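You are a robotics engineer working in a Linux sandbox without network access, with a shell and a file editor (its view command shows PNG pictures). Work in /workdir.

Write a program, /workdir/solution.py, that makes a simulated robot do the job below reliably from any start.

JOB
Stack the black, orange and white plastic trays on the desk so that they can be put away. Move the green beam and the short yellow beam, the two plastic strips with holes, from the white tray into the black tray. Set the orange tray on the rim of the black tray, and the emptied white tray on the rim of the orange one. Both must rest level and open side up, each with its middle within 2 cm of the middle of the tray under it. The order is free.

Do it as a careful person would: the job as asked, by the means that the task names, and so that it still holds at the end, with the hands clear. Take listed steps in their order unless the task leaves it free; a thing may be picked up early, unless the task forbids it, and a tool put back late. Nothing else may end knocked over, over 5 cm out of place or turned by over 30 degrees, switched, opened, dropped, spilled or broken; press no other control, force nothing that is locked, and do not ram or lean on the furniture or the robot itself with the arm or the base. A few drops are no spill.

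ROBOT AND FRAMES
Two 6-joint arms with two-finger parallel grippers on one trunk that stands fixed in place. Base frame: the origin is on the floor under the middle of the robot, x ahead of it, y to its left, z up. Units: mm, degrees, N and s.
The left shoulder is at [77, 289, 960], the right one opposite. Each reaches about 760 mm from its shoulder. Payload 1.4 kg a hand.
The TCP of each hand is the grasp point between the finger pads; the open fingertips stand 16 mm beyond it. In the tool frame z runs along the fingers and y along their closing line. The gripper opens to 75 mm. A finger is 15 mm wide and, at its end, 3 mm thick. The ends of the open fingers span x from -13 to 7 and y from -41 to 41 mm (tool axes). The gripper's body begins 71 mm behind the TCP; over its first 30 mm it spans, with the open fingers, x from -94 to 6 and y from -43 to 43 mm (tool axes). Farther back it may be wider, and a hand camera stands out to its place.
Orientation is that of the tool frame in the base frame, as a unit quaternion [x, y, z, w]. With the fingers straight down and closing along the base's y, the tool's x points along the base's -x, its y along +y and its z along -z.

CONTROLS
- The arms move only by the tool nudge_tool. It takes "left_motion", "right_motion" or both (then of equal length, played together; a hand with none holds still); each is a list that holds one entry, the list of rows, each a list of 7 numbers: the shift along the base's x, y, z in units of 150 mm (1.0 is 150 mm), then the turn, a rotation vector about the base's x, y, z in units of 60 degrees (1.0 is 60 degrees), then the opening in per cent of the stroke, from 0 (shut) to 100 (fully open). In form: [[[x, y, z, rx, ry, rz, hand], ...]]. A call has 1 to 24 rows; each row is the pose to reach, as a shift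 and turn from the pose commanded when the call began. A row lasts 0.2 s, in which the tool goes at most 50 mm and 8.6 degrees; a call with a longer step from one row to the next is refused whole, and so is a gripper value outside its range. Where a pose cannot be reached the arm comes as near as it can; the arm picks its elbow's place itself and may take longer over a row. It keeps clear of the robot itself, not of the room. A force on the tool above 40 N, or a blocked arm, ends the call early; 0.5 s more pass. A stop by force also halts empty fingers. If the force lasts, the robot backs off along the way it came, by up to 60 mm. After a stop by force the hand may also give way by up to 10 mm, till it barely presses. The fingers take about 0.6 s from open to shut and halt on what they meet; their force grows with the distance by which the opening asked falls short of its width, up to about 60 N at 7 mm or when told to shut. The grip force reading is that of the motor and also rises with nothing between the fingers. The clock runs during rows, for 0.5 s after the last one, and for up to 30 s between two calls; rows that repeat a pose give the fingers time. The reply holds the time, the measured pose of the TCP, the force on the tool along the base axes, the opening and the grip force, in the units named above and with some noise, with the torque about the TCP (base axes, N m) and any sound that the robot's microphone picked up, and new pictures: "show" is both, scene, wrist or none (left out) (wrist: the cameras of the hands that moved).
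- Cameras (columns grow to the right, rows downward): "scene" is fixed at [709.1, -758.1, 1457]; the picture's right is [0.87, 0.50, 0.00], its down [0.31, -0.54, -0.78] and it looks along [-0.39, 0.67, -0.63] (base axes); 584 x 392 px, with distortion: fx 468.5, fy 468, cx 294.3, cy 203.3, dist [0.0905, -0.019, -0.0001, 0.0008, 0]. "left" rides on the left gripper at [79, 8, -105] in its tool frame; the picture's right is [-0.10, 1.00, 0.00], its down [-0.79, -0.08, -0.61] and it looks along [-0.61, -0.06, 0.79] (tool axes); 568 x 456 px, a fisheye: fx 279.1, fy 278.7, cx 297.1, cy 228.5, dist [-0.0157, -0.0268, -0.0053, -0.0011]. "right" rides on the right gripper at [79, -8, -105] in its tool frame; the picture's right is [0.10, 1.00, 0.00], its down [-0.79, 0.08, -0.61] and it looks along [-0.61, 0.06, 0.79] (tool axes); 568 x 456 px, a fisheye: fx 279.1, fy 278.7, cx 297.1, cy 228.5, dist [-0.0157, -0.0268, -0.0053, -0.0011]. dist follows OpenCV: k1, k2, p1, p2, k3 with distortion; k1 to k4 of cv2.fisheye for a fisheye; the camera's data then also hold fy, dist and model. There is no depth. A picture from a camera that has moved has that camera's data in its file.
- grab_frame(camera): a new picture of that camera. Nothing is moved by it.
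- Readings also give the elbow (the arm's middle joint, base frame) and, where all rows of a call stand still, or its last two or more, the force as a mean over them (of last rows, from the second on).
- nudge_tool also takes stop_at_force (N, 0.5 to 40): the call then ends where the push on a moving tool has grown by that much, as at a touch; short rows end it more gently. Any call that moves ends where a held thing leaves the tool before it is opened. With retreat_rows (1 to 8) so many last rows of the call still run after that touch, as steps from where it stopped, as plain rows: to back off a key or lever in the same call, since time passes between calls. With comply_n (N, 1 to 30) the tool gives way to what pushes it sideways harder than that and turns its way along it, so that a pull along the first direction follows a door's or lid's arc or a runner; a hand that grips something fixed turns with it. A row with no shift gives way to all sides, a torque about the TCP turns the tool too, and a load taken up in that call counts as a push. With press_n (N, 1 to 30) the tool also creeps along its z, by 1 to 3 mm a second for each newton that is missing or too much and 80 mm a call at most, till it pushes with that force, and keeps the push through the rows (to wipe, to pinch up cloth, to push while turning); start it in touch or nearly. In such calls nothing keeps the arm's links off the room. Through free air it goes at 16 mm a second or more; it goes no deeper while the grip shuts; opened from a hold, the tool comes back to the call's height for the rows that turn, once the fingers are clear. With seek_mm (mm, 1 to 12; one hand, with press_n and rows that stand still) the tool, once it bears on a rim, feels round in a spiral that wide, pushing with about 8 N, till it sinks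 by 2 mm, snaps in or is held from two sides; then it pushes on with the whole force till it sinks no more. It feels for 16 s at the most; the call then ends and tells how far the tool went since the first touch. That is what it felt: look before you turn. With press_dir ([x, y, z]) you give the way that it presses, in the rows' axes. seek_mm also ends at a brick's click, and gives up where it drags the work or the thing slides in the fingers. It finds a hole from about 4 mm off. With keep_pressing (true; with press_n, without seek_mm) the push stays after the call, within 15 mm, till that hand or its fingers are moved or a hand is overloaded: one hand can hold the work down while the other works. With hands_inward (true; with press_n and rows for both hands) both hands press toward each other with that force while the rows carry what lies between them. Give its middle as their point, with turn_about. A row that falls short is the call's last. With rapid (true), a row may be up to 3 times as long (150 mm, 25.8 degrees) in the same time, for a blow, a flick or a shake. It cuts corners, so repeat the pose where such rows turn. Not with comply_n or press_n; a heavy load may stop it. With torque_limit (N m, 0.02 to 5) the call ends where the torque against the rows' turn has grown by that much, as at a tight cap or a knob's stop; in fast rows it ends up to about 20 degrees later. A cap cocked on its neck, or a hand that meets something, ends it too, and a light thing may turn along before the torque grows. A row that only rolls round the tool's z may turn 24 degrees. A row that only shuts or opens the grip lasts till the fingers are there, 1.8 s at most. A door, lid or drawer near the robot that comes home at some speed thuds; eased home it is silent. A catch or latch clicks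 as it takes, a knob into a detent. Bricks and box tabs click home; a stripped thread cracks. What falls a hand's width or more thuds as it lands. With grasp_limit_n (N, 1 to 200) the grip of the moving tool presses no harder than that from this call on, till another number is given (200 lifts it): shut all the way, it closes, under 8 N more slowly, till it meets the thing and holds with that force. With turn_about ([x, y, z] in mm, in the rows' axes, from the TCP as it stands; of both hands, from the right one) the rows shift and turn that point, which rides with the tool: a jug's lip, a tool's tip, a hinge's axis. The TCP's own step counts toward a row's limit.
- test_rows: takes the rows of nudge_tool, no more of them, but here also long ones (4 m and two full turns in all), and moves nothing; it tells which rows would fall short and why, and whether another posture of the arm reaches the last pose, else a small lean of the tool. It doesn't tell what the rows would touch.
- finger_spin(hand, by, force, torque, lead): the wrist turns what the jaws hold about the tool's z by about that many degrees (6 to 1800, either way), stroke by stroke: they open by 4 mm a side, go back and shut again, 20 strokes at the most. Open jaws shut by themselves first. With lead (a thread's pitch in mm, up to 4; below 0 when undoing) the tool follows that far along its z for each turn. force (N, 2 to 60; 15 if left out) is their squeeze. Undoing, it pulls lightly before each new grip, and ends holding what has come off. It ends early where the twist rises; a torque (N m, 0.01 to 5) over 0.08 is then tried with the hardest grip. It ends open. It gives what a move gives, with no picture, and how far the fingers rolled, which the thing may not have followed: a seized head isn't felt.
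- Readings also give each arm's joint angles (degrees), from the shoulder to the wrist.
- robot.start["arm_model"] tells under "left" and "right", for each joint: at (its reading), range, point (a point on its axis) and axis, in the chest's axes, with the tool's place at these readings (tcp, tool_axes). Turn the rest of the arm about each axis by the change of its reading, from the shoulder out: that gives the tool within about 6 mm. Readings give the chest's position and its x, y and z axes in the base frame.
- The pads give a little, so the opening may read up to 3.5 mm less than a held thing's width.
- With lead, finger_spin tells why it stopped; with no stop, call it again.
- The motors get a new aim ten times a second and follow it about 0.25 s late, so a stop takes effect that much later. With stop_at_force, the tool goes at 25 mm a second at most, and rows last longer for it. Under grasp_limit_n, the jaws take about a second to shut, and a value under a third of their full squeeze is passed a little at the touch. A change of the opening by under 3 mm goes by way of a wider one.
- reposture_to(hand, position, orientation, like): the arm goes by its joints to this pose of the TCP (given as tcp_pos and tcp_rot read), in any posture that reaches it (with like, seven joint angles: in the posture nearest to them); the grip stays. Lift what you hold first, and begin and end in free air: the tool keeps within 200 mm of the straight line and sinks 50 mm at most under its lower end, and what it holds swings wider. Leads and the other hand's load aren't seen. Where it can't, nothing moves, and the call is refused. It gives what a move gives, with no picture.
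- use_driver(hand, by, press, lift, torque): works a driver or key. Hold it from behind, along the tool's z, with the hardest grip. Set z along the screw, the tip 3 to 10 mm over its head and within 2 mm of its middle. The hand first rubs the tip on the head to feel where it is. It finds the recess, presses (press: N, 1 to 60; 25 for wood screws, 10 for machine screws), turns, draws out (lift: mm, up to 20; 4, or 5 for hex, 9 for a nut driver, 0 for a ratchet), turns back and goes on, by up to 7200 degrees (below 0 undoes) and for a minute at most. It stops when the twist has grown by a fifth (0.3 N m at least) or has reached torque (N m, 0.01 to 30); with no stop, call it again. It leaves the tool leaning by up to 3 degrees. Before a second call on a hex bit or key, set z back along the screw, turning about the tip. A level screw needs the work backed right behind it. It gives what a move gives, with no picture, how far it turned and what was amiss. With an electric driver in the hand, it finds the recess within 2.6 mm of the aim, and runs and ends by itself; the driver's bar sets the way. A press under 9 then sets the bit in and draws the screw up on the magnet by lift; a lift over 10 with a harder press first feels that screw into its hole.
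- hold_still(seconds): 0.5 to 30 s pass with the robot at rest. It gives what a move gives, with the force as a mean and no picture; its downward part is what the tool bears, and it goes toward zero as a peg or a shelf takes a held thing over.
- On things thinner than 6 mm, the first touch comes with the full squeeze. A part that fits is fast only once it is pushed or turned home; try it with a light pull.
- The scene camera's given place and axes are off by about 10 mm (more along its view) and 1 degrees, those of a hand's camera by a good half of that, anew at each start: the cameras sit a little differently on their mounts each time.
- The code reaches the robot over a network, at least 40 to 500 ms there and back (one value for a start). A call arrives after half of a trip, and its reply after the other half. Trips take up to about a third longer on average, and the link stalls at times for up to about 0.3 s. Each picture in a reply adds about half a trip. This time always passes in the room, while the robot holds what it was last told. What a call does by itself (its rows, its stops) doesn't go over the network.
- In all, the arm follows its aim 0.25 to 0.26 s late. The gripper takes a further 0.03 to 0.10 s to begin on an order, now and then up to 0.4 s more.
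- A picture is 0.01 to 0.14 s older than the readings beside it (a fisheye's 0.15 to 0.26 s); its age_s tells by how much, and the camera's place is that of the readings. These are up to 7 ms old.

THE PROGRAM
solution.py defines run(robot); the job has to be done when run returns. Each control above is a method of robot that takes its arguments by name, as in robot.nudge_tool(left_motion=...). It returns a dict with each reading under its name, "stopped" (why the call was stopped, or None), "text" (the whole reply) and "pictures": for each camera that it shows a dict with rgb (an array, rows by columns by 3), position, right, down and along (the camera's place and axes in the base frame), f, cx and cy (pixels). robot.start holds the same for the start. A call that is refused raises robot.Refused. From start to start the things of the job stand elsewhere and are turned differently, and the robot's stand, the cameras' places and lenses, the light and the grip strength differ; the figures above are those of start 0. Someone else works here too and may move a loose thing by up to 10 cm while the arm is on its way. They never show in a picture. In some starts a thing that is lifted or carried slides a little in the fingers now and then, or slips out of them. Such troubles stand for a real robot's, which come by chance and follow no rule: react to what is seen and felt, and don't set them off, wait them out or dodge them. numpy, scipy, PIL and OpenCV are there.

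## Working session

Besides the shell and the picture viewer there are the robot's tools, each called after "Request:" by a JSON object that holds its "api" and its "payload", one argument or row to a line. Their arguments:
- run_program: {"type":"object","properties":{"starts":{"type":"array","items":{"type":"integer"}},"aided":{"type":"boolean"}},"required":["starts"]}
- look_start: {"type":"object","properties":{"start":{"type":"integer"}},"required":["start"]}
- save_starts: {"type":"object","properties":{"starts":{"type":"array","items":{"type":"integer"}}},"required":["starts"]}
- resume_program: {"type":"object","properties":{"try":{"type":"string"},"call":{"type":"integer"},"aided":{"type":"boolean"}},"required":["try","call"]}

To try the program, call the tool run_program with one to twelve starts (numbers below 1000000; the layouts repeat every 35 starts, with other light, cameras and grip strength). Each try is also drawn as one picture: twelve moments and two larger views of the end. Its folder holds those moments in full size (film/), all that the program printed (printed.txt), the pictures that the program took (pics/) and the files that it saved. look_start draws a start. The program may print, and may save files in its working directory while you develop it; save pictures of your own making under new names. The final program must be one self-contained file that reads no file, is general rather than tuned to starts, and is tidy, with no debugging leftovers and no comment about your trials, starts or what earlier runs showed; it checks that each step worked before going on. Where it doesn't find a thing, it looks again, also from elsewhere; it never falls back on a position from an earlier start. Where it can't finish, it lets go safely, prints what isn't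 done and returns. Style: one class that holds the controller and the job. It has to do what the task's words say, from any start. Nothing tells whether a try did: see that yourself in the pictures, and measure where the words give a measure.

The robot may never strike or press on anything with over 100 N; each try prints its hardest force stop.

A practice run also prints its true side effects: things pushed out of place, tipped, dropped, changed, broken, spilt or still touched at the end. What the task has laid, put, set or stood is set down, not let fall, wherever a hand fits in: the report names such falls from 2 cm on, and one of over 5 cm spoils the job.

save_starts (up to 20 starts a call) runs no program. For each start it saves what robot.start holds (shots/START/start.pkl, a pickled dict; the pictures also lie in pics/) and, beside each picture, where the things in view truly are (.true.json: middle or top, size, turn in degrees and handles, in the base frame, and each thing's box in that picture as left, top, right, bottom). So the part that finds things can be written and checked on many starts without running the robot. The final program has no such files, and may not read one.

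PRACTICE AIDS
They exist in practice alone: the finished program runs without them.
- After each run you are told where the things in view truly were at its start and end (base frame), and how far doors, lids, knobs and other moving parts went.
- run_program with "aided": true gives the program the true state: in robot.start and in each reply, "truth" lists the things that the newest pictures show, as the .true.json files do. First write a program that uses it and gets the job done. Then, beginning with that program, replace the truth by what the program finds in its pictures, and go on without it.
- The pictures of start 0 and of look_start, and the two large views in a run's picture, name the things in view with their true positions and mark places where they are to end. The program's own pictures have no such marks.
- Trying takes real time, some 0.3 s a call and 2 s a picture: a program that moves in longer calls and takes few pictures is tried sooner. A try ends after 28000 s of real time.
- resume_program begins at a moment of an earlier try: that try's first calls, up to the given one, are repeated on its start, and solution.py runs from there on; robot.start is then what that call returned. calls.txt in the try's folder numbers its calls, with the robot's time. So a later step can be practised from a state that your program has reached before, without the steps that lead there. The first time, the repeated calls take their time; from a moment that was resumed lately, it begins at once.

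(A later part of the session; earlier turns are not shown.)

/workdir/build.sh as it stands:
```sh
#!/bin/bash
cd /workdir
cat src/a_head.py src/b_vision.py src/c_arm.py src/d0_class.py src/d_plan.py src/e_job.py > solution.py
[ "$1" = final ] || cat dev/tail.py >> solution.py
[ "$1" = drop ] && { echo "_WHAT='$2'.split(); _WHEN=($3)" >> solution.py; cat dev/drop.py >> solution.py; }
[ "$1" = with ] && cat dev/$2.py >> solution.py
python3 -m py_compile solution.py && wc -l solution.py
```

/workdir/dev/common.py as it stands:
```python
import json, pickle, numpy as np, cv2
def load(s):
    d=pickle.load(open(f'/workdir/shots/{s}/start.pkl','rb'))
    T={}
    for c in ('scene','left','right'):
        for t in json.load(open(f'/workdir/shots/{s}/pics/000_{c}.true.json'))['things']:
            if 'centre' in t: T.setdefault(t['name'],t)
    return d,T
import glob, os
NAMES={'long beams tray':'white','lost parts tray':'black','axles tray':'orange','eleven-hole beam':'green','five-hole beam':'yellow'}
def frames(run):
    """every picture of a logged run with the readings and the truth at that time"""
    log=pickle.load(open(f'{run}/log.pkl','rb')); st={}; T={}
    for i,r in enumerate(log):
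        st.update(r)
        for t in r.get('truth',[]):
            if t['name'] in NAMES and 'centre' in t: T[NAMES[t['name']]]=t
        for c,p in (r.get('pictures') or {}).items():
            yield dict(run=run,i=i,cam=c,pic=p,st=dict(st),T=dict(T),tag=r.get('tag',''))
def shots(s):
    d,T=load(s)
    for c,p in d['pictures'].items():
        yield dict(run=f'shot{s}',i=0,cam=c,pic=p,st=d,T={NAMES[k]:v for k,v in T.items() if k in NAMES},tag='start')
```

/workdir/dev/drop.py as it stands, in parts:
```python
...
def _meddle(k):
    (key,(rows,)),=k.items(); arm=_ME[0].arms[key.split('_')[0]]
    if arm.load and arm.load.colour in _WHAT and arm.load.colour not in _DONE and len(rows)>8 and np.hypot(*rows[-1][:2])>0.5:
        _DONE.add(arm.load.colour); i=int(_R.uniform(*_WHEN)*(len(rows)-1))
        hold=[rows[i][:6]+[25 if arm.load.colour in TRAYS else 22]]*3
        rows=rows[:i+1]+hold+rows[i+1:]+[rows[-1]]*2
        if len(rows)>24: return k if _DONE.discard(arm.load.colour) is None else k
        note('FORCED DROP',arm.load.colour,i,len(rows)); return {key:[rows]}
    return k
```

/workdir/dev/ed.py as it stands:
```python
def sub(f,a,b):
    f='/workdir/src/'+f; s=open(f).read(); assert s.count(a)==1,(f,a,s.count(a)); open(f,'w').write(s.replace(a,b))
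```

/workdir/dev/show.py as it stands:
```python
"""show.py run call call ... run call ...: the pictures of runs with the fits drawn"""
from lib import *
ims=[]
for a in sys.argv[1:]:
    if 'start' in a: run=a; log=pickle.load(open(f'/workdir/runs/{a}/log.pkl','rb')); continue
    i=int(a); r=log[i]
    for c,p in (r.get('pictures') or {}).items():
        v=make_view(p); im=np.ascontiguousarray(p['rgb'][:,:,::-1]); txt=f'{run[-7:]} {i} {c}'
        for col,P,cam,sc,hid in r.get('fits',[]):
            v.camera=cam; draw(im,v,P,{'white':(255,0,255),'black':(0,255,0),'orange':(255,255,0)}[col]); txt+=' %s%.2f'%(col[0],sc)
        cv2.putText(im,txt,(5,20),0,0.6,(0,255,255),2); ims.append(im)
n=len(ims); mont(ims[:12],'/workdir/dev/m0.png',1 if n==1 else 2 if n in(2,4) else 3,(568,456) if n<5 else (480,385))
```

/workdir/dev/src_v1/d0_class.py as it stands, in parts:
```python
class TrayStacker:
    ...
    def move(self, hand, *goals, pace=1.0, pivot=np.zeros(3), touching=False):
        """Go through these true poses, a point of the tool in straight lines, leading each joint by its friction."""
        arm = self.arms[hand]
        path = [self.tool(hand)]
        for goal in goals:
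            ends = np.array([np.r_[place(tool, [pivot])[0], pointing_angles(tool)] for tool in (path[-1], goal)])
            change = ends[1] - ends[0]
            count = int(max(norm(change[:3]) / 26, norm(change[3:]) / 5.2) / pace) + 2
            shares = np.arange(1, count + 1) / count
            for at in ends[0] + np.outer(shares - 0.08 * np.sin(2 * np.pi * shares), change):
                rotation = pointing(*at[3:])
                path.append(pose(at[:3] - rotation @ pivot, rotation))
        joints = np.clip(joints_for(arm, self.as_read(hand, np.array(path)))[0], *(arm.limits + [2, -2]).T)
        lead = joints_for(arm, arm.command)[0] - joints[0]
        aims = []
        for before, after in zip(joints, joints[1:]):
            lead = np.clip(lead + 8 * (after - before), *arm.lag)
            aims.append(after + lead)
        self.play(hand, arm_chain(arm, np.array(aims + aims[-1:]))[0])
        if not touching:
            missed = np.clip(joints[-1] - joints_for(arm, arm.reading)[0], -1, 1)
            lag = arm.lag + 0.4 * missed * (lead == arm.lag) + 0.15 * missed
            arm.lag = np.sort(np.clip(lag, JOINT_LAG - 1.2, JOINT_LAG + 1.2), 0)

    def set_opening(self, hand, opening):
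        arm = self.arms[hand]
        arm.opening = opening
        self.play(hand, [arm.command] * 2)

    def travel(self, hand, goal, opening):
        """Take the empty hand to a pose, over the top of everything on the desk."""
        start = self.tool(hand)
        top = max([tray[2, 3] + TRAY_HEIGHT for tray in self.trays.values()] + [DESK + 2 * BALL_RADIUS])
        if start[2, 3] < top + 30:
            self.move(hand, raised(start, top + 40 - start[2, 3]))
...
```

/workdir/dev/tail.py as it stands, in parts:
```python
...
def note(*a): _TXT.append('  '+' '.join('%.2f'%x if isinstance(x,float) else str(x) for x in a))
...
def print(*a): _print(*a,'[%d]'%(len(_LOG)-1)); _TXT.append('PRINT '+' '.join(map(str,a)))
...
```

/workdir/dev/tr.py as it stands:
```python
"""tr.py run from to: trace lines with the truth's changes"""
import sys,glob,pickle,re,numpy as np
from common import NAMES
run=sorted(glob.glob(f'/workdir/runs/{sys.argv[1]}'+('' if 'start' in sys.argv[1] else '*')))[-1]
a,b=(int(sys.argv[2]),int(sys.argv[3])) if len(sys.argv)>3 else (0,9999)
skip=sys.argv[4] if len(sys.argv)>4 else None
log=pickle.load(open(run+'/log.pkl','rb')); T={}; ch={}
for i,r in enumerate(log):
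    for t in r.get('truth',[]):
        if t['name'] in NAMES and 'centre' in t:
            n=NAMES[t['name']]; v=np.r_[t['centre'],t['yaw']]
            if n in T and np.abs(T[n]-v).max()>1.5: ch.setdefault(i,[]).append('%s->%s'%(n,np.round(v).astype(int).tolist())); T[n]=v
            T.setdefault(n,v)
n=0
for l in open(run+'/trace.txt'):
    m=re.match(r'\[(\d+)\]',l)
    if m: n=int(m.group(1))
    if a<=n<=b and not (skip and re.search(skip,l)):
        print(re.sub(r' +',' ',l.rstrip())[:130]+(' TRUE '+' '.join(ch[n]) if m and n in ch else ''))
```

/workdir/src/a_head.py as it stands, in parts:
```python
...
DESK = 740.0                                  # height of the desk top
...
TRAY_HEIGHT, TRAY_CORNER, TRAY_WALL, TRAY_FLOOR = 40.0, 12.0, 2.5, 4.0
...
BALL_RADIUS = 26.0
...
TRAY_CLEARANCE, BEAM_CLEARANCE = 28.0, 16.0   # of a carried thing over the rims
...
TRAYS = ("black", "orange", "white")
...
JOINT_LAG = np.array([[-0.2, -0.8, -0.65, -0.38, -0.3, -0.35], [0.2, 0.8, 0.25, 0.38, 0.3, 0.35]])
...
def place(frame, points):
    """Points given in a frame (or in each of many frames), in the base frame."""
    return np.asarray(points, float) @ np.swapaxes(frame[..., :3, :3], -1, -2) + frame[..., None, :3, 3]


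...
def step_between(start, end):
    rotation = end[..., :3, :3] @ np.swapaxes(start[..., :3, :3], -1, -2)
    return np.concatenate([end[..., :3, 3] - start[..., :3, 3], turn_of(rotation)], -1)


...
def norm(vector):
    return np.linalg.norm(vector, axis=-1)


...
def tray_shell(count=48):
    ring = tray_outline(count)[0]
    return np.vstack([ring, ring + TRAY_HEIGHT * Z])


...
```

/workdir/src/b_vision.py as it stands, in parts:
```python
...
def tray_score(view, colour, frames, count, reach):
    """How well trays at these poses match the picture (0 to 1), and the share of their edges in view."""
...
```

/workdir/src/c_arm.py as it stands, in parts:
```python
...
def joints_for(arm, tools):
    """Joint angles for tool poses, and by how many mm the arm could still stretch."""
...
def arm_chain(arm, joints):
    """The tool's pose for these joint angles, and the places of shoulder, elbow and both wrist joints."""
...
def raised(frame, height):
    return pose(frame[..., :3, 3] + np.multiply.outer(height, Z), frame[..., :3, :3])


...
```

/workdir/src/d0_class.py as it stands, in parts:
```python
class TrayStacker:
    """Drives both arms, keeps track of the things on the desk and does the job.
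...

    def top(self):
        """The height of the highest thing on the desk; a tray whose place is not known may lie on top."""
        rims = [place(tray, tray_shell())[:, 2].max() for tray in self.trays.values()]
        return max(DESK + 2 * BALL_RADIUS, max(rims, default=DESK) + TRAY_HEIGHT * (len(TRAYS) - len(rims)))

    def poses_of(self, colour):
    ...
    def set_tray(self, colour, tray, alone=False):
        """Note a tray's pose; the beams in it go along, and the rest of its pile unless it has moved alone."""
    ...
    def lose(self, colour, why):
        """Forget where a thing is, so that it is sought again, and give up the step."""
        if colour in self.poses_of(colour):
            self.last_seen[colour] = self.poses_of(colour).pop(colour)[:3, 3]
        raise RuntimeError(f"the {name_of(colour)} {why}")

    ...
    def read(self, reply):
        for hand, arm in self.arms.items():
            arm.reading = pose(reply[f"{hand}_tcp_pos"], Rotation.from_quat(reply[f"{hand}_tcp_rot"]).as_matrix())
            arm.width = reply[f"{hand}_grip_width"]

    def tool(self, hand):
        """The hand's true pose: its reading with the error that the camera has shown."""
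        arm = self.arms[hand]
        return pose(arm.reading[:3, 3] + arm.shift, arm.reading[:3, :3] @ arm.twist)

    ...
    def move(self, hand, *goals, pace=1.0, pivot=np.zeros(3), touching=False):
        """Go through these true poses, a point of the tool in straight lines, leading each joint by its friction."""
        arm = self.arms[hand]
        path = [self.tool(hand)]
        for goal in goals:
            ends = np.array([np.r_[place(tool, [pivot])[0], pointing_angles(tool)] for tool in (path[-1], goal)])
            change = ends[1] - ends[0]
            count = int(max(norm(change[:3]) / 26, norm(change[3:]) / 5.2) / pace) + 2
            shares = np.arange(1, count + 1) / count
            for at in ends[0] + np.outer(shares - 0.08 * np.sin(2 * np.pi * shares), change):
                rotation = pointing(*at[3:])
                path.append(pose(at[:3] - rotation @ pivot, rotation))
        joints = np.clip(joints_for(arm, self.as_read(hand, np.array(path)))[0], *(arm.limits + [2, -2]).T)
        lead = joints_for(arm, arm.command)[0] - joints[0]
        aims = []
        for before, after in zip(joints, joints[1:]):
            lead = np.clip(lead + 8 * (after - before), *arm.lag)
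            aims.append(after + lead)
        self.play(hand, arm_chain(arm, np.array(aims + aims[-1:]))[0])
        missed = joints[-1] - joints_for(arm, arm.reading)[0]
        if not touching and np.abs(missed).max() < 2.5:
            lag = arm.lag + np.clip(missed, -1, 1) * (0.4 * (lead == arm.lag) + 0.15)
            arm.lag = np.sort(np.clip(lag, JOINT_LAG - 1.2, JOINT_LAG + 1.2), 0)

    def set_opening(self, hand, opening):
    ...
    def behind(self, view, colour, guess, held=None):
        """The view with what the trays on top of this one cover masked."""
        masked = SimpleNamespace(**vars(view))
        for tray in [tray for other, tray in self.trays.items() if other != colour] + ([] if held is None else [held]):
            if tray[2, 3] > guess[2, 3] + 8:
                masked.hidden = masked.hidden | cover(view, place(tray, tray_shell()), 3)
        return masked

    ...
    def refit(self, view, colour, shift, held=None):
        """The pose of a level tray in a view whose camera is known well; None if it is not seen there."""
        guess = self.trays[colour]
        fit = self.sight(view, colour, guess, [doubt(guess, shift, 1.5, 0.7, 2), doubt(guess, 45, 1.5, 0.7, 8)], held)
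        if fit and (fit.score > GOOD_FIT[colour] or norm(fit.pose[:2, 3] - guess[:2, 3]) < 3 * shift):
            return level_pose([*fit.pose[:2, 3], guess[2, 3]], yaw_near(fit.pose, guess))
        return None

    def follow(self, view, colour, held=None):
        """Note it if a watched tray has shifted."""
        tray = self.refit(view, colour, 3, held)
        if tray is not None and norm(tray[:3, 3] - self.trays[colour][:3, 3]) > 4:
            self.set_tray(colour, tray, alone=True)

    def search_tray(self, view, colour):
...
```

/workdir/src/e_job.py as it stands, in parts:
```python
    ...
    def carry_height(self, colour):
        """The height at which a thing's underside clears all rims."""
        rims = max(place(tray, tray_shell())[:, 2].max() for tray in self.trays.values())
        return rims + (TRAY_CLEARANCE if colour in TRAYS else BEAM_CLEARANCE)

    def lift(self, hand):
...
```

Request:
{"api": "run_program", "payload": {
  "starts": [34,1,2],
  "aided": true
}}

```text
start 34: the program ran to its end; ended at 305 s after 132 calls; force stops 0; side effects: none; picture: runs/019_start34/film.png
truly, at the start (base frame, mm): eleven-hole beam middle [500.0, -180.0, 749.0], turned -90.0 degrees; lost parts tray top [490.0, 42.0, 743.0], turned -70.0 degrees; five-hole beam middle [455.0, -180.0, 749.0], turned -90.0 degrees; axles tray middle [480.0, 375.0, 760.0], turned -90.0 degrees; lost parts tray middle [490.0, 42.0, 760.0], turned -70.0 degrees; long beams tray middle [480.0, -180.0, 760.0], turned -90.0 degrees; main keyboard first system key middle [393.0, -492.0, 757.0], slid to -0.0 (shut 0.0, open 4.0); main keyboard first control key middle [387.0, -469.0, 757.0], slid to -0.0 (shut 0.0, open 4.0); main keyboard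 first alt key middle [400.0, -515.0, 757.0], slid to -0.0 (shut 0.0, open 4.0); main keyboard first shift key middle [408.0, -473.0, 757.0], slid to -0.0 (shut 0.0, open 4.0); main keyboard letter z key middle [416.0, -503.0, 757.0], slid to -0.0 (shut 0.0, open 4.0); main keyboard letter x key middle [422.0, -521.0, 757.0], slid to -0.0 (shut 0.0, open 4.0); main keyboard caps lock key middle [425.0, -463.0, 757.0], slid to -0.0 (shut 0.0, open 4.0); main keyboard letter a key middle [432.0, -489.0, 757.0], slid to -0.0 (shut 0.0, open 4.0); main keyboard letter c key middle [427.0, -539.0, 757.0], slid to -0.0 (shut 0.0, open 4.0); main keyboard letter s key middle [437.0, -507.0, 757.0], slid to -0.0 (shut 0.0, open 4.0)
truly, at the end (base frame, mm): eleven-hole beam middle [491.0, 16.0, 749.0], turned 140.0 degrees; five-hole beam middle [456.0, 90.0, 749.0], turned -155.0 degrees; axles tray middle [491.0, 38.0, 800.0], turned -144.0 degrees; lost parts tray middle [492.0, 39.0, 760.0], turned -70.0 degrees; long beams tray middle [492.0, 39.0, 840.0], turned -65.0 degrees; main keyboard first control key middle [387.0, -469.0, 757.0], slid to -0.0 (shut 0.0, open 4.0); main keyboard first shift key middle [408.0, -473.0, 757.0], slid to -0.0 (shut 0.0, open 4.0); main keyboard caps lock key middle [425.0, -463.0, 757.0], slid to -0.0 (shut 0.0, open 4.0); main keyboard tab key middle [442.0, -456.0, 757.0], slid to -0.0 (shut 0.0, open 4.0); main keyboard first system key middle [393.0, -492.0, 757.0], slid to -0.0 (shut 0.0, open 4.0); main keyboard grave key middle [459.0, -446.0, 757.0], slid to -0.0 (shut 0.0, open 4.0); main keyboard letter a key middle [432.0, -489.0, 757.0], slid to -0.0 (shut 0.0, open 4.0); main keyboard letter q key middle [449.0,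 -479.0, 757.0], slid to -0.0 (shut 0.0, open 4.0); main keyboard letter z key middle [416.0, -503.0, 757.0], slid to -0.0 (shut 0.0, open 4.0); main keyboard digit one key middle [465.0, -464.0, 757.0], slid to -0.0 (shut 0.0, open 4.0); main keyboard escape key middle [485.0, -439.0, 757.0], slid to -0.0 (shut 0.0, open 4.0)
truly, parts that move: main keyboard first system key slides from 0 (shut) to 4 (open) mm: -0 at the start, -0 to -0 on the way, -0 at the end; main keyboard first control key slides from 0 (shut) to 4 (open) mm: -0 at the start, -0 to -0 on the way, -0 at the end; main keyboard first alt key slides from 0 (shut) to 4 (open) mm: -0 at the start, -0 to -0 on the way, -0 at the end; main keyboard first shift key slides from 0 (shut) to 4 (open) mm: -0 at the start, -0 to -0 on the way, -0 at the end; main keyboard letter z key slides from 0 (shut) to 4 (open) mm: -0 at the start, -0 to -0 on the way, -0 at the end; main keyboard letter x key slides from 0 (shut) to 4 (open) mm: -0 at the start, -0 to -0 on the way, -0 at the end; main keyboard caps lock key slides from 0 (shut) to 4 (open) mm: -0 at the start, -0 to -0 on the way, -0 at the end; main keyboard letter a key slides from 0 (shut) to 4 (open) mm: -0 at the start, -0 to -0 on the way, -0 at the end
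the orange tray has slipped out of the fingers [62]
the white tray has slipped out of the fingers [102]
done [132]

start 1: the program ran to its end; ended at 917 s after 365 calls; force stops 0; side effects: none; picture: runs/019_start1/film.png
truly, at the start (base frame, mm): eleven-hole beam middle [550.0, -230.0, 749.0], turned -90.0 degrees; lost parts tray top [531.0, 82.0, 743.0], turned 168.0 degrees; five-hole beam middle [505.0, -230.0, 749.0], turned -90.0 degrees; axles tray middle [574.0, 322.0, 760.0], turned -90.0 degrees; lost parts tray middle [531.0, 82.0, 760.0], turned 168.0 degrees; long beams tray middle [530.0, -230.0, 760.0], turned -90.0 degrees; main keyboard first control key middle [437.0, -519.0, 757.0], slid to -0.0 (shut 0.0, open 4.0); main keyboard first system key middle [443.0, -542.0, 757.0], slid to -0.0 (shut 0.0, open 4.0); main keyboard first shift key middle [458.0, -523.0, 757.0], slid to -0.0 (shut 0.0, open 4.0); main keyboard first alt key middle [450.0, -565.0, 757.0], slid to -0.0 (shut 0.0, open 4.0); main keyboard letter z key middle [466.0, -553.0, 757.0], slid to -0.0 (shut 0.0, open 4.0); main keyboard caps lock key middle [475.0, -513.0, 757.0], slid to -0.0 (shut 0.0, open 4.0); main keyboard letter a key middle [482.0, -539.0, 757.0], slid to -0.0 (shut 0.0, open 4.0); main keyboard letter x key middle [471.0, -571.0, 757.0], slid to -0.0 (shut 0.0, open 4.0); main keyboard tab key middle [492.0, -506.0, 757.0], slid to -0.0 (shut 0.0, open 4.0); main keyboard letter s key middle [487.0, -557.0, 757.0], slid to -0.0 (shut 0.0, open 4.0)
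truly, at the end (base frame, mm): eleven-hole beam middle [503.0, 124.0, 749.0], turned -153.0 degrees; lost parts tray top [536.0, 96.0, 743.0], turned 170.0 degrees; axles tray middle [538.0, 97.0, 800.0], turned -100.0 degrees; lost parts tray middle [536.0, 96.0, 760.0], turned 170.0 degrees; long beams tray middle [484.0, -241.0, 760.0], turned -85.0 degrees; main keyboard first control key middle [437.0, -519.0, 757.0], slid to -0.0 (shut 0.0, open 4.0); main keyboard first shift key middle [458.0, -523.0, 757.0], slid to -0.0 (shut 0.0, open 4.0); main keyboard caps lock key middle [475.0, -513.0, 757.0], slid to -0.0 (shut 0.0, open 4.0); main keyboard first system key middle [443.0, -542.0, 757.0], slid to -0.0 (shut 0.0, open 4.0); main keyboard tab key middle [492.0, -506.0, 757.0], slid to -0.0 (shut 0.0, open 4.0); main keyboard grave key middle [509.0, -496.0, 757.0], slid to -0.0 (shut 0.0, open 4.0); main keyboard letter a key middle [482.0, -539.0, 757.0], slid to -0.0 (shut 0.0, open 4.0); main keyboard letter z key middle [466.0, -553.0, 757.0], slid to -0.0 (shut 0.0, open 4.0); main keyboard first alt key middle [450.0, -565.0, 757.0], slid to -0.0 (shut 0.0, open 4.0); main keyboard letter q key middle [499.0, -529.0, 757.0], slid to -0.0 (shut 0.0, open 4.0); main keyboard digit one key middle [514.0, -514.0, 757.0], slid to -0.0 (shut 0.0, open 4.0)
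truly, parts that move: main keyboard first control key slides from 0 (shut) to 4 (open) mm: -0 at the start, -0 to -0 on the way, -0 at the end; main keyboard first system key slides from 0 (shut) to 4 (open) mm: -0 at the start, -0 to -0 on the way, -0 at the end; main keyboard first shift key slides from 0 (shut) to 4 (open) mm: -0 at the start, -0 to -0 on the way, -0 at the end; main keyboard first alt key slides from 0 (shut) to 4 (open) mm: -0 at the start, -0 to -0 on the way, -0 at the end; main keyboard letter z key slides from 0 (shut) to 4 (open) mm: -0 at the start, -0 to -0 on the way, -0 at the end; main keyboard caps lock key slides from 0 (shut) to 4 (open) mm: -0 at the start, -0 to -0 on the way, -0 at the end; main keyboard letter a key slides from 0 (shut) to 4 (open) mm: -0 at the start, -0 to -0 on the way, -0 at the end; main keyboard letter x key slides from 0 (shut) to 4 (open) mm: -0 at the start, -0 to -0 on the way, -0 at the end
the orange tray has slipped out of the fingers [53]
the white tray does not come to rest on the orange one [110]
the right arm did not get there: out of reach [117]
a thing has been moved [126]
a thing has been moved [159]
a thing has been moved [170]
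a thing has been moved [181]
a thing has been moved [192]
a thing has been moved [203]
a thing has been moved [214]
the white tray is not where it was [221]
a thing has been moved [233]
a thing has been moved [247]
a thing has been moved [261]
a thing has been moved [275]
a thing has been moved [289]
a thing has been moved [303]
a thing has been moved [317]
a thing has been moved [331]
a thing has been moved [345]
a thing has been moved [359]
the white tray is not on the orange one [365]

start 2: the program ran to its end; ended at 486 s after 197 calls; force stops 0; side effects: none; picture: runs/019_start2/film.png
truly, at the start (base frame, mm): eleven-hole beam middle [550.0, -230.0, 749.0], turned -90.0 degrees; lost parts tray top [549.0, 40.0, 743.0], turned -4.0 degrees; five-hole beam middle [505.0, -230.0, 749.0], turned -90.0 degrees; axles tray middle [460.0, 228.0, 760.0], turned -90.0 degrees; lost parts tray middle [549.0, 40.0, 760.0], turned -4.0 degrees; long beams tray middle [530.0, -230.0, 760.0], turned -90.0 degrees; main keyboard first control key middle [437.0, -519.0, 757.0], slid to -0.0 (shut 0.0, open 4.0); main keyboard first system key middle [443.0, -542.0, 757.0], slid to -0.0 (shut 0.0, open 4.0); main keyboard first alt key middle [450.0, -565.0, 757.0], slid to -0.0 (shut 0.0, open 4.0); main keyboard first shift key middle [458.0, -523.0, 757.0], slid to -0.0 (shut 0.0, open 4.0); main keyboard letter z key middle [466.0, -553.0, 757.0], slid to -0.0 (shut 0.0, open 4.0); main keyboard letter x key middle [471.0, -571.0, 757.0], slid to -0.0 (shut 0.0, open 4.0); main keyboard caps lock key middle [475.0, -513.0, 757.0], slid to -0.0 (shut 0.0, open 4.0); main keyboard letter a key middle [482.0, -539.0, 757.0], slid to -0.0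 (shut 0.0, open 4.0); main keyboard letter c key middle [477.0, -590.0, 757.0], slid to -0.0 (shut 0.0, open 4.0); main keyboard letter s key middle [487.0, -557.0, 757.0], slid to -0.0 (shut 0.0, open 4.0)
truly, at the end (base frame, mm): eleven-hole beam middle [520.0, 55.0, 749.0], turned 9.0 degrees; five-hole beam middle [518.0, 68.0, 749.0], turned -162.0 degrees; axles tray middle [558.0, 46.0, 800.0], turned -96.0 degrees; lost parts tray middle [556.0, 44.0, 760.0], turned -6.0 degrees; long beams tray middle [560.0, 42.0, 840.0], turned -10.0 degrees; main keyboard first control key middle [437.0, -519.0, 757.0], slid to -0.0 (shut 0.0, open 4.0); main keyboard first shift key middle [458.0, -523.0, 757.0], slid to -0.0 (shut 0.0, open 4.0); main keyboard caps lock key middle [475.0, -513.0, 757.0], slid to -0.0 (shut 0.0, open 4.0); main keyboard first system key middle [443.0, -542.0, 757.0], slid to -0.0 (shut 0.0, open 4.0); main keyboard tab key middle [492.0, -506.0, 757.0], slid to -0.0 (shut 0.0, open 4.0); main keyboard grave key middle [509.0, -496.0, 757.0], slid to -0.0 (shut 0.0, open 4.0); red ball middle [570.0, -418.0, 766.0], turned -90.0 degrees; main keyboard letter a key middle [482.0, -539.0, 757.0], slid to -0.0 (shut 0.0, open 4.0); main keyboard letter z key middle [466.0, -553.0, 757.0], slid to -0.0 (shut 0.0, open 4.0); main keyboard letter q key middle [499.0, -529.0, 757.0], slid to -0.0 (shut 0.0, open 4.0); main keyboard escape key middle [535.0, -489.0, 757.0], slid to -0.0 (shut 0.0, open 4.0)
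truly, parts that move: main keyboard first control key slides from 0 (shut) to 4 (open) mm: -0 at the start, -0 to -0 on the way, -0 at the end; main keyboard first system key slides from 0 (shut) to 4 (open) mm: -0 at the start, -0 to -0 on the way, -0 at the end; main keyboard first alt key slides from 0 (shut) to 4 (open) mm: -0 at the start, -0 to -0 on the way, -0 at the end; main keyboard first shift key slides from 0 (shut) to 4 (open) mm: -0 at the start, -0 to -0 on the way, -0 at the end; main keyboard letter z key slides from 0 (shut) to 4 (open) mm: -0 at the start, -0 to -0 on the way, -0 at the end; main keyboard letter x key slides from 0 (shut) to 4 (open) mm: -0 at the start, -0 to -0 on the way, -0 at the end; main keyboard caps lock key slides from 0 (shut) to 4 (open) mm: -0 at the start, -0 to -0 on the way, -0 at the end; main keyboard letter a key slides from 0 (shut) to 4 (open) mm: -0 at the start, -0 to -0 on the way, -0 at the end
the orange tray has slipped out of the fingers [52]
the white tray does not come to rest on the orange one [114]
the orange tray is not where it was [128]
the fingers have missed the orange tray [149]
done [197]
```

```bash
cd /workdir/dev; python3 tr.py 019_start1 84 128 "ball|fit|look|beam" | sed 's/rows=[0-9]* //g; s/t=[0-9.]* //g; s/F=\[[^]]*\] //; s/ ang .*//' | cut -c1-150; python3 show.py 019_start1 92 96 104 110
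```

```text
[84] right p=[522.1, -134.2, 832.3] w=35.8
 miss [ 0.8 0.2 0.3 -0. -0.1 -0.1]
 viewpoint [544.2 256. 973.9] 1.64
[85] left p=[542.2, 251.4, 964.6] w=74.8
 miss [ 1.1 -0.5 1.2 0.1 0.2 -0.1]
 register orange True [535. 85. 780. 79.7] twist [-2.4 -0.7 1.1] shift [1.2 5. 5.4]
 register white True [ 535. -227.9 740. 89.5] twist [-0.1 2.3 -2.1] shift [ 0.3 -4.9 -3.7]
[88] right p=[523.2, -129.1, 775.3] w=35.8
 miss [-0.7 -0.1 -0.6 0.3 0.1 0.2]
[89] right p=[522.8, -129.1, 774.6] w=2.3 TRUE white->[531, -230, 762, -90]
[90] right p=[522.0, -129.9, 877.0] w=2.3 TRUE white->[529, -230, 863, -91]
 miss [ 0.8 0.8 5.8 0.3 -0.7 0.1]
 FORCED DROP white 10 24
[91] right p=[441.1, 89.5, 881.6] w=1.9 TRUE green->[497, 90, 749, -146] orange->[536, 118, 796, -104] white->[528, 29, 816, -11]
 miss [-1. 4.4 1.1 0.6 -0.2 0.8]
 held 0.50 38.73 [ 13.6 -10.3 38.7 -1.9 0.5 3.3]
[93] right p=[429.1, 104.6, 873.2] w=1.9 TRUE green->[498, 101, 749, -150] yellow->[530, 78, 749, -119] orange->[538, 125, 795, -108] white->[515, 36,
 miss [-1.1 0.8 -8.9 -0.1 1. 0.5]
 held 0.57 48.52 [ 18.8 7.4 48.5 -5. -14.8 15.1]
[95] right p=[427.0, 127.5, 883.6] w=2.1 TRUE yellow->[528, 84, 749, -122] orange->[538, 126, 797, -113] black->[530, 84, 760, 169] white->[481, 42, 8
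 miss [-6.2 -0.2 -3.9 0.2 1.9 0.2]
 held 0.45 33.41 [-3.1 -6.2 33.4 -0.9 -4.9 -1.3]
[97] right p=[432.9, 131.4, 879.9] w=2.2 TRUE green->[499, 103, 749, -150] yellow->[529, 86, 749, -122] white->[482, 44, 810, -34]
 miss [ -1.1 -0.5 -10.2 -0.6 0.8 -0. ]
 held 0.47 22.78 [-21.9 -8.4 22.8 0.3 -4.5 -5.1]
[99] right p=[454.6, 134.0, 901.0] w=2.9 TRUE orange->[539, 126, 796, -110] white->[492, 34, 806, -31]
 miss [ -1. -1.2 -15.7 -3.5 4.4 -0.9]
 held 0.47 37.27 [-7.5 11.6 37.3 -0.4 -5.2 -1. ]
[101] right p=[453.0, 110.5, 876.6] w=2.9 TRUE green->[502, 108, 749, -148] yellow->[533, 93, 749, -118] orange->[540, 129, 795, -105] black->[534, 89
 miss [12.5 10.4 15.8 0.9 -0.7 -0.4]
 held 0.48 13.11 [ -9.1 -29.1 13.1 -0.1 -1.7 -3.7]
[103] right p=[433.8, 111.1, 873.0] w=3.5 TRUE green->[500, 113, 749, -151] yellow->[532, 95, 749, -120] orange->[539, 131, 795, -107] white->[483, 22
 miss [26.5 23.7 14.8 1.1 -0.3 0.2]
 held 0.49 13.34 [-10.7 -33.1 13.3 -1.6 -1.9 -2.8]
[105] right p=[418.6, 113.4, 863.7] w=3.6 TRUE white->[471, 24, 802, -28]
 miss [24.6 25.2 22.5 1.4 -0.9 0.6]
 held 0.46 2.76 [-39.2 -36.2 2.8 -1.6 -2.8 -5.6]
[107] right p=[401.7, 96.5, 872.3] w=3.6 TRUE green->[500, 115, 749, -151] yellow->[532, 97, 749, -119] white->[457, 16, 808, -22]
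 miss [52.6 44.2 16. 0.7 -0.3 0.1]
 held 0.63 -28.87 [-73.5 -55.2 -28.9 17.4 5.9 -13. ]
[109] right p=[385.0, 91.1, 853.8] w=2.3 TRUE green->[503, 122, 749, -152] yellow->[535, 105, 749, -119] orange->[541, 139, 795, -106] black->[536, 96
 miss [68.9 64.2 42.5 -6.5 6.1 0.2]
 held 0.59 -27.37 [-71.4 -47.8 -27.4 9.3 0.1 2.9]
PRINT the white tray does not come to rest on the orange one
[111] left p=[543.5, 340.8, 963.5] w=74.8
 miss [ 0.2 -1. 1.4 -0.3 -0.2 0.2]
[112] left p=[328.5, 345.2, 925.4] w=74.8 TRUE green->[503, 124, 749, -153]
 miss [ 0.3 -0.2 -0.8 -0.2 0.1 0.3]
[113] right p=[382.5, 89.8, 898.0] w=2.0 TRUE white->[460, 26, 825, -5]
 miss [ 2.4 1.2 23.3 -2.1 2.1 -0. ]
[114] right p=[445.0, -9.8, 878.9] w=2.0 TRUE orange->[541, 130, 792, -100] white->[465, -111, 813, -52]
[115] right p=[516.5, -125.4, 872.8] w=2.0 TRUE white->[479, -223, 815, -89]
 miss [ 6.3 -3.7 9.8 -0.4 -2.3 -0.4]
[116] right p=[534.9, -123.7, 798.6] w=1.9 TRUE white->[490, -222, 760, -90]
 miss [-12.1 -5.4 -24. -1.3 2.8 -0.3]
[117] right p=[535.6, -122.9, 801.1] w=25.5
PRINT the right arm did not get there: out of reach
[118] right p=[516.3, -132.2, 821.6] w=25.5
 miss [19.3 9.3 42.1 0.4 -0.7 0.1]
[119] right p=[497.0, -140.0, 821.8] w=25.5
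 miss [19.3 7.8 41.9 0.3 -0.9 -0.2]
[120] right p=[312.6, -349.7, 897.5] w=74.9 TRUE white->[484, -240, 760, -85]
 miss [17.1 4.6 36.2 -1.2 -0.8 -0.2]
 plan left white orange [93.8 29. 31. ] [-90. 46. -0.] 29.22
 plan right white orange [93.8 13.2 31. ] [-90. 31. 0.] 2.84
[121] right p=[500.4, -226.6, 864.9] w=74.9
 miss [17.6 5.6 37.2 -0.2 -0.7 -0. ]
 register white True [ 486.7 -236.5 740. 95.2] twist [-0.6 2. -2. ] shift [ 0. 0. -0.]
 plan right white orange [93.8 12.7 31. ] [-90. 29.8 0. ] 2.66
[123] right p=[449.1, -149.7, 790.8] w=35.7
 miss [16.4 5.4 36.2 -0.2 -0.5 -0.2]
 viewpoint [539.7 258. 985.2] 1.99
[124] left p=[538.1, 252.6, 979.4] w=74.8
 miss [ 0.3 0.4 0.4 -0.2 -0.3 -0.3]
 register orange True [553.2 116.7 780. 75.8] twist [-0.2 -5.9 -0.4] shift [ 1.2 5. 13. ]
 register white True [ 486.7 -236.5 740. 95.1] twist [-0.2 2.9 -2.3] shift [-0.7 -1.7 -3.7]
PRINT a thing has been moved
[127] left p=[329.0, 344.7, 918.1] w=74.8
 miss [-0.2 0.3 -1.1 0.2 0.1 -0.3]
[128] right p=[429.3, -157.6, 824.1] w=35.7
 miss [19.5 7.9 39.6 0.3 -0.9 -0.1]
```

View /workdir/dev/m0.png

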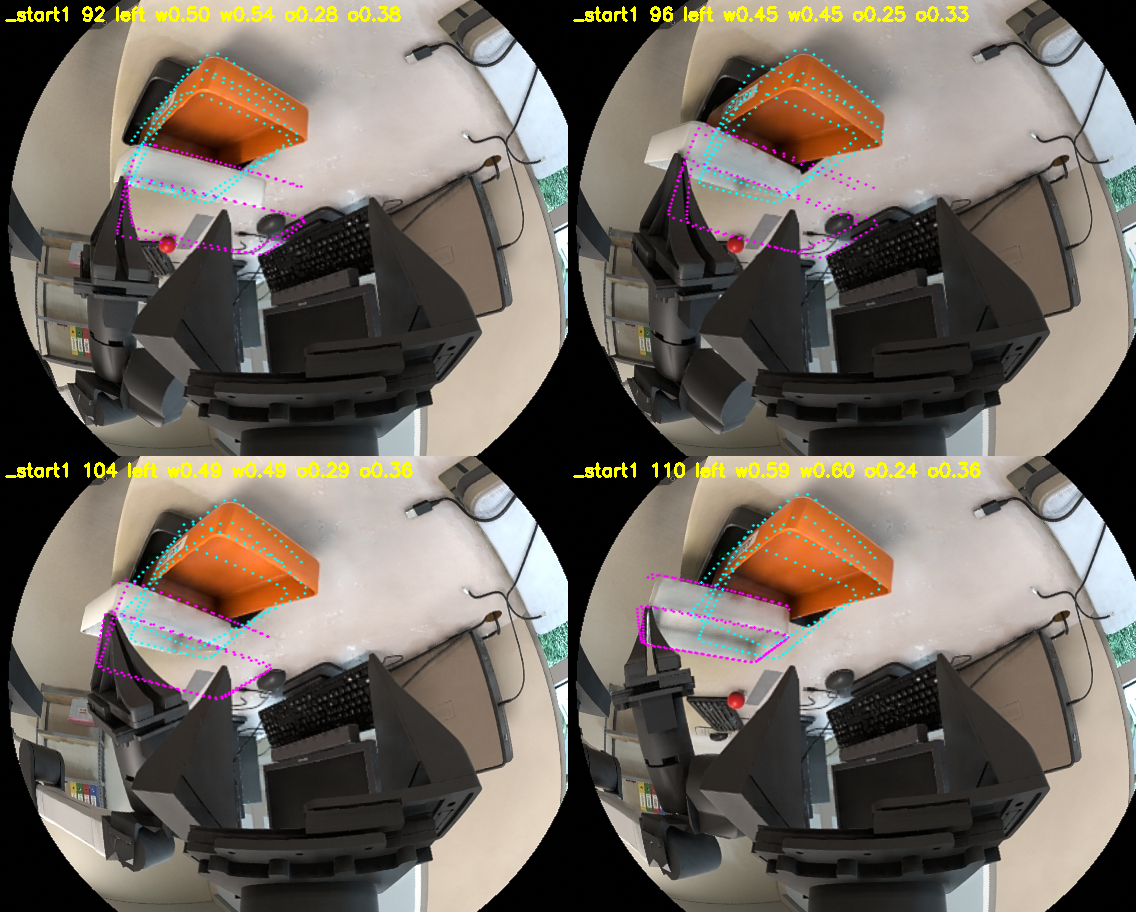

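```bash
cd /workdir/dev; python3 tr.py 019_start2 93 150 "ball|look|beam|miss|fit [wb]" | sed 's/rows=[0-9]* //g; s/t=[0-9.]* //g; s/F=\[[^]]*\] //; s/ twist.*//; s/\(tilt [0-9.]*\).*/\1/' | grep -v "w=7[45].[0-9]$" | cut -c1-140 | awk 'NR<6 || NR>16' | head -60; cat > t15.py <<'E'
import re,glob,numpy as np
A=[]
for f in sorted(glob.glob('/workdir/runs/01[0-3]*/trace.txt')):
    L=open(f).read().split('\n')
    for a,l in zip(L,L[1:]):
        m=re.search(r'miss \[(.*?)\]',l)
        if m:
            t=np.array(m.group(1).split(),float); A.append((np.linalg.norm(t[:3]),np.linalg.norm(t[3:])))
            if A[-1][0]>12 or A[-1][1]>3: print(f.split('/')[3],a[:28],t)
print(len(A),np.percentile(A,[50,90,99,100],axis=0).round(1).tolist())
E
python3 t15.py
```

```text
[93] right p=[524.3, -131.1, 768.4] w=2.5 TRUE white->[532, -227, 760, -91]
[94] right p=[524.0, -130.6, 873.4] w=2.5 TRUE white->[531, -226, 864, -91]
 FORCED DROP white 9 24
[95] right p=[460.0, 52.4, 872.9] w=2.2 TRUE orange->[568, 80, 795, -104] white->[554, 28, 838, -11]
 fit orange 0.24 0.42 [555.2 43.6 780.2 89.5] tilt 0.1
 fit orange 0.20 0.49 [555.5 45.7 779.8 89.5] tilt 0.2
 fit orange 0.40 0.52 [570.8 50.7 780. 84.8] tilt 0.0
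 held 0.53 8.53 [-29.9 -28.2 8.5 -0.1 0.1 0.4]
[103] right p=[425.0, 34.6, 866.9] w=2.2 TRUE white->[518, 6, 834, -7]
 fit orange 0.22 0.47 [555.5 46.8 779.5 89.2] tilt 0.3
 fit orange 0.39 0.55 [573.3 62.2 779.9 85.3] tilt 0.1
 held 0.51 -7.23 [-34.3 -34.4 -7.2 -1.9 1.9 0.3]
[105] right p=[428.8, 39.8, 885.3] w=2.2 TRUE white->[523, 11, 854, -8]
 fit orange 0.22 0.53 [555.6 46.8 779.5 89.3] tilt 0.3
 fit orange 0.40 0.58 [566.4 62.9 780.1 80.9] tilt 0.3
 held 0.56 13.92 [-29.2 -27.8 13.9 0.3 -0.2 -0.4]
[107] right p=[425.5, 36.2, 871.0] w=2.2 TRUE white->[519, 8, 839, -8]
 fit orange 0.22 0.48 [555.5 45.8 779.8 89.5] tilt 0.2
 fit orange 0.39 0.51 [569.3 50.6 780. 84.7] tilt 0.0
 held 0.52 -1.82 [-32.3 -32.1 -1.8 -1.2 1.3 -0.1]
[109] right p=[426.5, 38.2, 879.4] w=2.2 TRUE green->[520, 34, 749, 27] orange->[566, 71, 792, -94] white->[520, 10, 847, -7]
 fit orange 0.21 0.49 [555.5 47. 779.5 89.2] tilt 0.3
 fit orange 0.39 0.52 [569.4 50.6 780. 84.8] tilt 0.0
 held 0.55 6.38 [-32.1 -28.9 6.4 -0.3 0.5 0.4]
[111] right p=[425.8, 35.7, 880.6] w=2.2 TRUE white->[518, 8, 848, -8]
 fit orange 0.22 0.50 [555.7 47.2 779.5 89.1] tilt 0.3
 fit orange 0.39 0.53 [569.5 50.8 780. 85. ] tilt 0.0
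 held 0.53 6.81 [-33.9 -31.5 6.8 -0.7 1. 0.2]
[113] right p=[425.0, 36.6, 871.1] w=2.2 TRUE white->[518, 7, 838, -8]
 fit orange 0.22 0.48 [555.3 46.1 779.7 89.8] tilt 0.2
 fit orange 0.39 0.51 [570. 50.8 780. 85.1] tilt 0.0
 held 0.54 -3.09 [-34.6 -31.9 -3.1 -1.1 1.3 0.1]
PRINT the white tray does not come to rest on the orange one
[117] right p=[421.6, 31.4, 888.8] w=2.2 TRUE white->[514, 3, 855, -8]
[118] right p=[460.0, -43.9, 878.4] w=2.2 TRUE white->[514, -121, 841, -51]
[119] right p=[521.1, -130.6, 873.7] w=2.2 TRUE white->[521, -223, 837, -89]
[120] right p=[542.9, -129.5, 789.1] w=2.1 TRUE white->[533, -225, 763, -91]
[121] right p=[527.6, -134.8, 767.0] w=26.1 TRUE white->[534, -225, 760, -91]
[122] right p=[526.8, -134.7, 854.1] w=26.1
 plan left white orange [93.8 29. 31. ] [-90. 46. -0.] 49.60
 plan right white orange [93.8 12.5 31. ] [-90. 30.6 -0. ] 2.87
 register white True [ 534.4 -223. 740. 89.4]
 fit orange 0.35 0.79 [556.1 68.7 780.5 87.1] tilt 0.1
 fit orange 0.42 0.65 [571.7 125.9 780.4 74.4] tilt 0.3
 plan right white orange [93.8 12.2 31. ] [-90. 30.5 0. ] 2.87
[126] right p=[525.0, -128.6, 835.3] w=35.4
 viewpoint [555.4 228. 980.3] 2.08
 fit orange 0.29 1.00 [573.6 54.7 771.5 87.1] tilt 3.3
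 fit orange 0.37 1.00 [575.3 98.5 767.7 80.7] tilt 3.5
 register orange False [554.6 44.4 780. 89.1]
PRINT the orange tray is not where it was
[130] right p=[523.8, -129.3, 856.5] w=35.4
 register black False [553.2 41.6 740. -5.1]
 register white True [ 534.4 -223. 740. 89.4]
 fit orange 0.37 0.94 [589.2 69.9 747.6 68.8] tilt 1.4
 fit orange 0.67 0.89 [560.7 78.5 776.4 86.7] tilt 16.7
 fit orange None
 plan left orange black [93.8 11.8 31. ] [-90. 30. 0.] 2.14
 plan right orange black [-12.6 63.8 31. ] [ 0. 33.4 0. ] 2.05
 fit orange 0.71 1.00 [562.7 77.6 779.2 86.7] tilt 16.6
012_start20 [126] t=252.3 left rows=3 p= [ 0.   0.  12.5  0.   0.   0. ]
012_start20 [128] t=259.1 left rows=14 p [ 3.7 -3.9 14.2  0.4 -0.5  0.1]
012_start20 [134] t=285.1 left rows=14 p [-0.7 -2.5 14.6  0.1 -0.9  0.1]
012_start20 [154] t=328.4 left rows=13 p [ 4.3 -3.  11.9  0.3 -0.4  0. ]
012_start22 [75] t=205.3 right rows=5 p= [ -4.7   0.1 -12.   -0.7   1.5   0.2]
708 [[1.9, 0.4], [4.8, 0.8], [9.4, 1.3], [15.2, 1.7]]
```

```bash
cd /workdir/dev; cat > t16.py <<'E'
import re,glob,numpy as np,sys
A={}
for f in sorted(glob.glob('/workdir/runs/'+sys.argv[1]+'*/trace.txt')):
    for blk in re.split(r'\n(?=\[\d+\])',open(f).read()):
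        if ' held ' in blk or ' seat ' in blk:
            F=re.findall(r'fit (\w+) ([\d.]+) ([\d.]+)',blk); up=F[0][0]
            for c in dict.fromkeys(x[0] for x in F):
                b=max((float(x[1]),float(x[2])) for x in F if x[0]==c); A.setdefault((c,'upper' if c==up else 'under'),[]).append(b)
for k,a in A.items(): a=np.array(a); print(k,len(a),'score',np.percentile(a[:,0],[0,5,50]),'in view',np.percentile(a[:,1],[0,5,50]))
E
python3 t16.py '01[0-3]'
```

```text
('orange', 'upper') 74 score [0.52   0.5465 0.63  ] in view [0.68 0.71 0.83]
('black', 'under') 74 score [0.45 0.47 0.53] in view [0.3   0.32  0.405]
('white', 'upper') 62 score [0.53  0.581 0.67 ] in view [0.63  0.674 0.89 ]
('orange', 'under') 62 score [0.47 0.48 0.51] in view [0.3   0.31  0.345]
```

```bash
cd /workdir/dev; python3 - <<'E'
from ed import sub
sub('d0_class.py','''        """Note it if a watched tray has shifted."""
        tray = self.refit(view, colour, 3, held)
        if tray is not None and norm(tray[:3, 3] - self.trays[colour][:3, 3]) > 4:
            self.set_tray(colour, tray, alone=True)
''','''        """Note it if a watched tray has shifted; give up the step if its place is in view and it is not there."""
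        guess, tray = self.trays[colour], self.refit(view, colour, 3, held)
        if tray is None:
            if tray_score(self.behind(view, colour, guess, held), colour, guess[None], 72, 1)[1][0] > 0.28:
                self.lose(colour, "is not where it was")
        elif norm(tray[:3, 3] - guess[:3, 3]) > 4:
            self.set_tray(colour, tray, alone=True)
''')
sub('d0_class.py','''    def top(self):
        """The height of the highest thing on the desk; a tray whose place is not known may lie on top."""
        rims = [place(tray, tray_shell())[:, 2].max() for tray in self.trays.values()]
        return max(DESK + 2 * BALL_RADIUS, max(rims, default=DESK) + TRAY_HEIGHT * (len(TRAYS) - len(rims)))
''','''    def rim_height(self):
        """The height of the highest rim; a tray that is held or lost counts as lying on top."""
        rims = [place(tray, tray_shell())[:, 2].max() for tray in self.trays.values()]
        return max(rims, default=DESK) + TRAY_HEIGHT * (len(TRAYS) - len(rims))

    def top(self):
        """The height of the highest thing on the desk."""
        return max(DESK + 2 * BALL_RADIUS, self.rim_height())
''')
sub('e_job.py','''        """The height at which a thing's underside clears all rims."""
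        rims = max(place(tray, tray_shell())[:, 2].max() for tray in self.trays.values())
        return rims + (TRAY_CLEARANCE if colour in TRAYS else BEAM_CLEARANCE)
''','''        """The height at which a held thing's underside clears the rims of the other trays."""
        return self.rim_height() + (TRAY_CLEARANCE - TRAY_HEIGHT if colour in TRAYS else BEAM_CLEARANCE)
''')
sub('d0_class.py','''        missed = joints[-1] - joints_for(arm, arm.reading)[0]
        if not touching and np.abs(missed).max() < 2.5:
            lag = arm.lag + np.clip(missed, -1, 1) * (0.4 * (lead == arm.lag) + 0.15)
            arm.lag = np.sort(np.clip(lag, JOINT_LAG - 1.2, JOINT_LAG + 1.2), 0)
''','''        if not touching:
            self.check_arrival(hand, joints[-1], lead)

    def check_arrival(self, hand, joints, lead):
        """Learn the joints' friction from a small miss of these angles; give up the step at a large one."""
        arm = self.arms[hand]
        reached = joints_for(arm, arm.reading)[0]
        if norm(arm_chain(arm, joints)[0][:3, 3] - arm.reading[:3, 3]) > 22:
            if not arm.load and self.tool(hand)[2, 3] > self.top():    # in free air: a stop has changed the command
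                arm.command = arm_chain(arm, reached + lead)[0]
            raise RuntimeError(f"the {hand} arm has stopped short")
        if np.abs(joints - reached).max() < 2.5:
            lag = arm.lag + np.clip(joints - reached, -1, 1) * (0.4 * (lead == arm.lag) + 0.15)
            arm.lag = np.sort(np.clip(lag, JOINT_LAG - 1.2, JOINT_LAG + 1.2), 0)
''')
sub('d0_class.py','''            hindered = reply["stopped"] or "out of reach" in reply["text"] and \\
                norm(step_between(arm.reading, part[-1]) / [25, 25, 25, 6, 6, 6]) > 1
''','''            short = norm(step_between(arm.reading, part[-1]) / [25, 25, 25, 6, 6, 6]) > 1 and steps.any()
            hindered = reply["stopped"] or short and "out of reach" in reply["text"]
''')
E
python3 - <<'E'
s=open('/workdir/dev/drop.py').read()
a=s.index('        hold=['); b=s.index('        if len(rows)>24')
s=s[:a]+'''        op=25 if arm.load.colour in TRAYS else 22
        rows=rows[:i]+[r[:6]+[op] for r in [rows[i]]*2+rows[i+1:]]
        up=[rows[-1][:2]+[rows[-1][2]+0.25]+rows[-1][3:6]]
        rows+=[up[0]+[op],up[0]+[op],up[0]+[0],up[0]+[0],rows[-1][:6]+[0]][:4]; arm.command=raised(arm.command,0); _UP.append(arm)
'''+'''        note('FORCED DROP',arm.load.colour,i,len(rows)); return {key:[rows]}
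    return k
_cg=TrayStacker.check_grip; _UP=[]
def _c(s,h,b):
    if _UP: a=_UP.pop(); a.command=raised(a.command,37.5)
    _cg(s,h,b)
TrayStacker.check_grip=_c
'''
s=s.replace('len(rows)>8 and','8<len(rows)<20 and')
open('/workdir/dev/drop.py','w').write(s)
E
cd ..; ./build.sh drop "orange white" "0.3,1.0"; grep -n "steps.any" -B8 -A8 src/d0_class.py | head -30
```

```text
1449 solution.py
111-            rows += [moved(last, step * (i + 1) / count) for i in range(count)]
112-            last = command
113-        for part in np.array_split(np.array(rows), -(-len(rows) // 24)):
114-            steps = step_between(arm.command, part) / [150, 150, 150, 60, 60, 60]
115-            motion = np.c_[steps, np.full(len(part), 100 * arm.opening / STROKE)].tolist()
116-            before = self.tool(hand)
117-            reply = self.robot.nudge_tool(**{f"{hand}_motion": [motion]})
118-            self.read(reply)
119:            short = norm(step_between(arm.reading, part[-1]) / [25, 25, 25, 6, 6, 6]) > 1 and steps.any()
120-            hindered = reply["stopped"] or short and "out of reach" in reply["text"]
121-            arm.command = arm.reading if hindered else part[-1]
122-            self.check_grip(hand, before)
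123-            if hindered:
124-                raise RuntimeError(f"the {hand} arm did not get there: {reply['stopped'] or 'out of reach'}")
125-
126-    def check_grip(self, hand, before):
127-        """Give up the step if the hand has lost its load since it was at this pose."""
```

```bash
cd /workdir/dev; python3 - <<'E'
from ed import sub
sub('d0_class.py','> 1 and steps.any()','> 1 and norm(steps).max() > 1e-3')
E
cd ..; ./build.sh drop "orange white" "0.3,1.0"
```

```text
1449 solution.py
```

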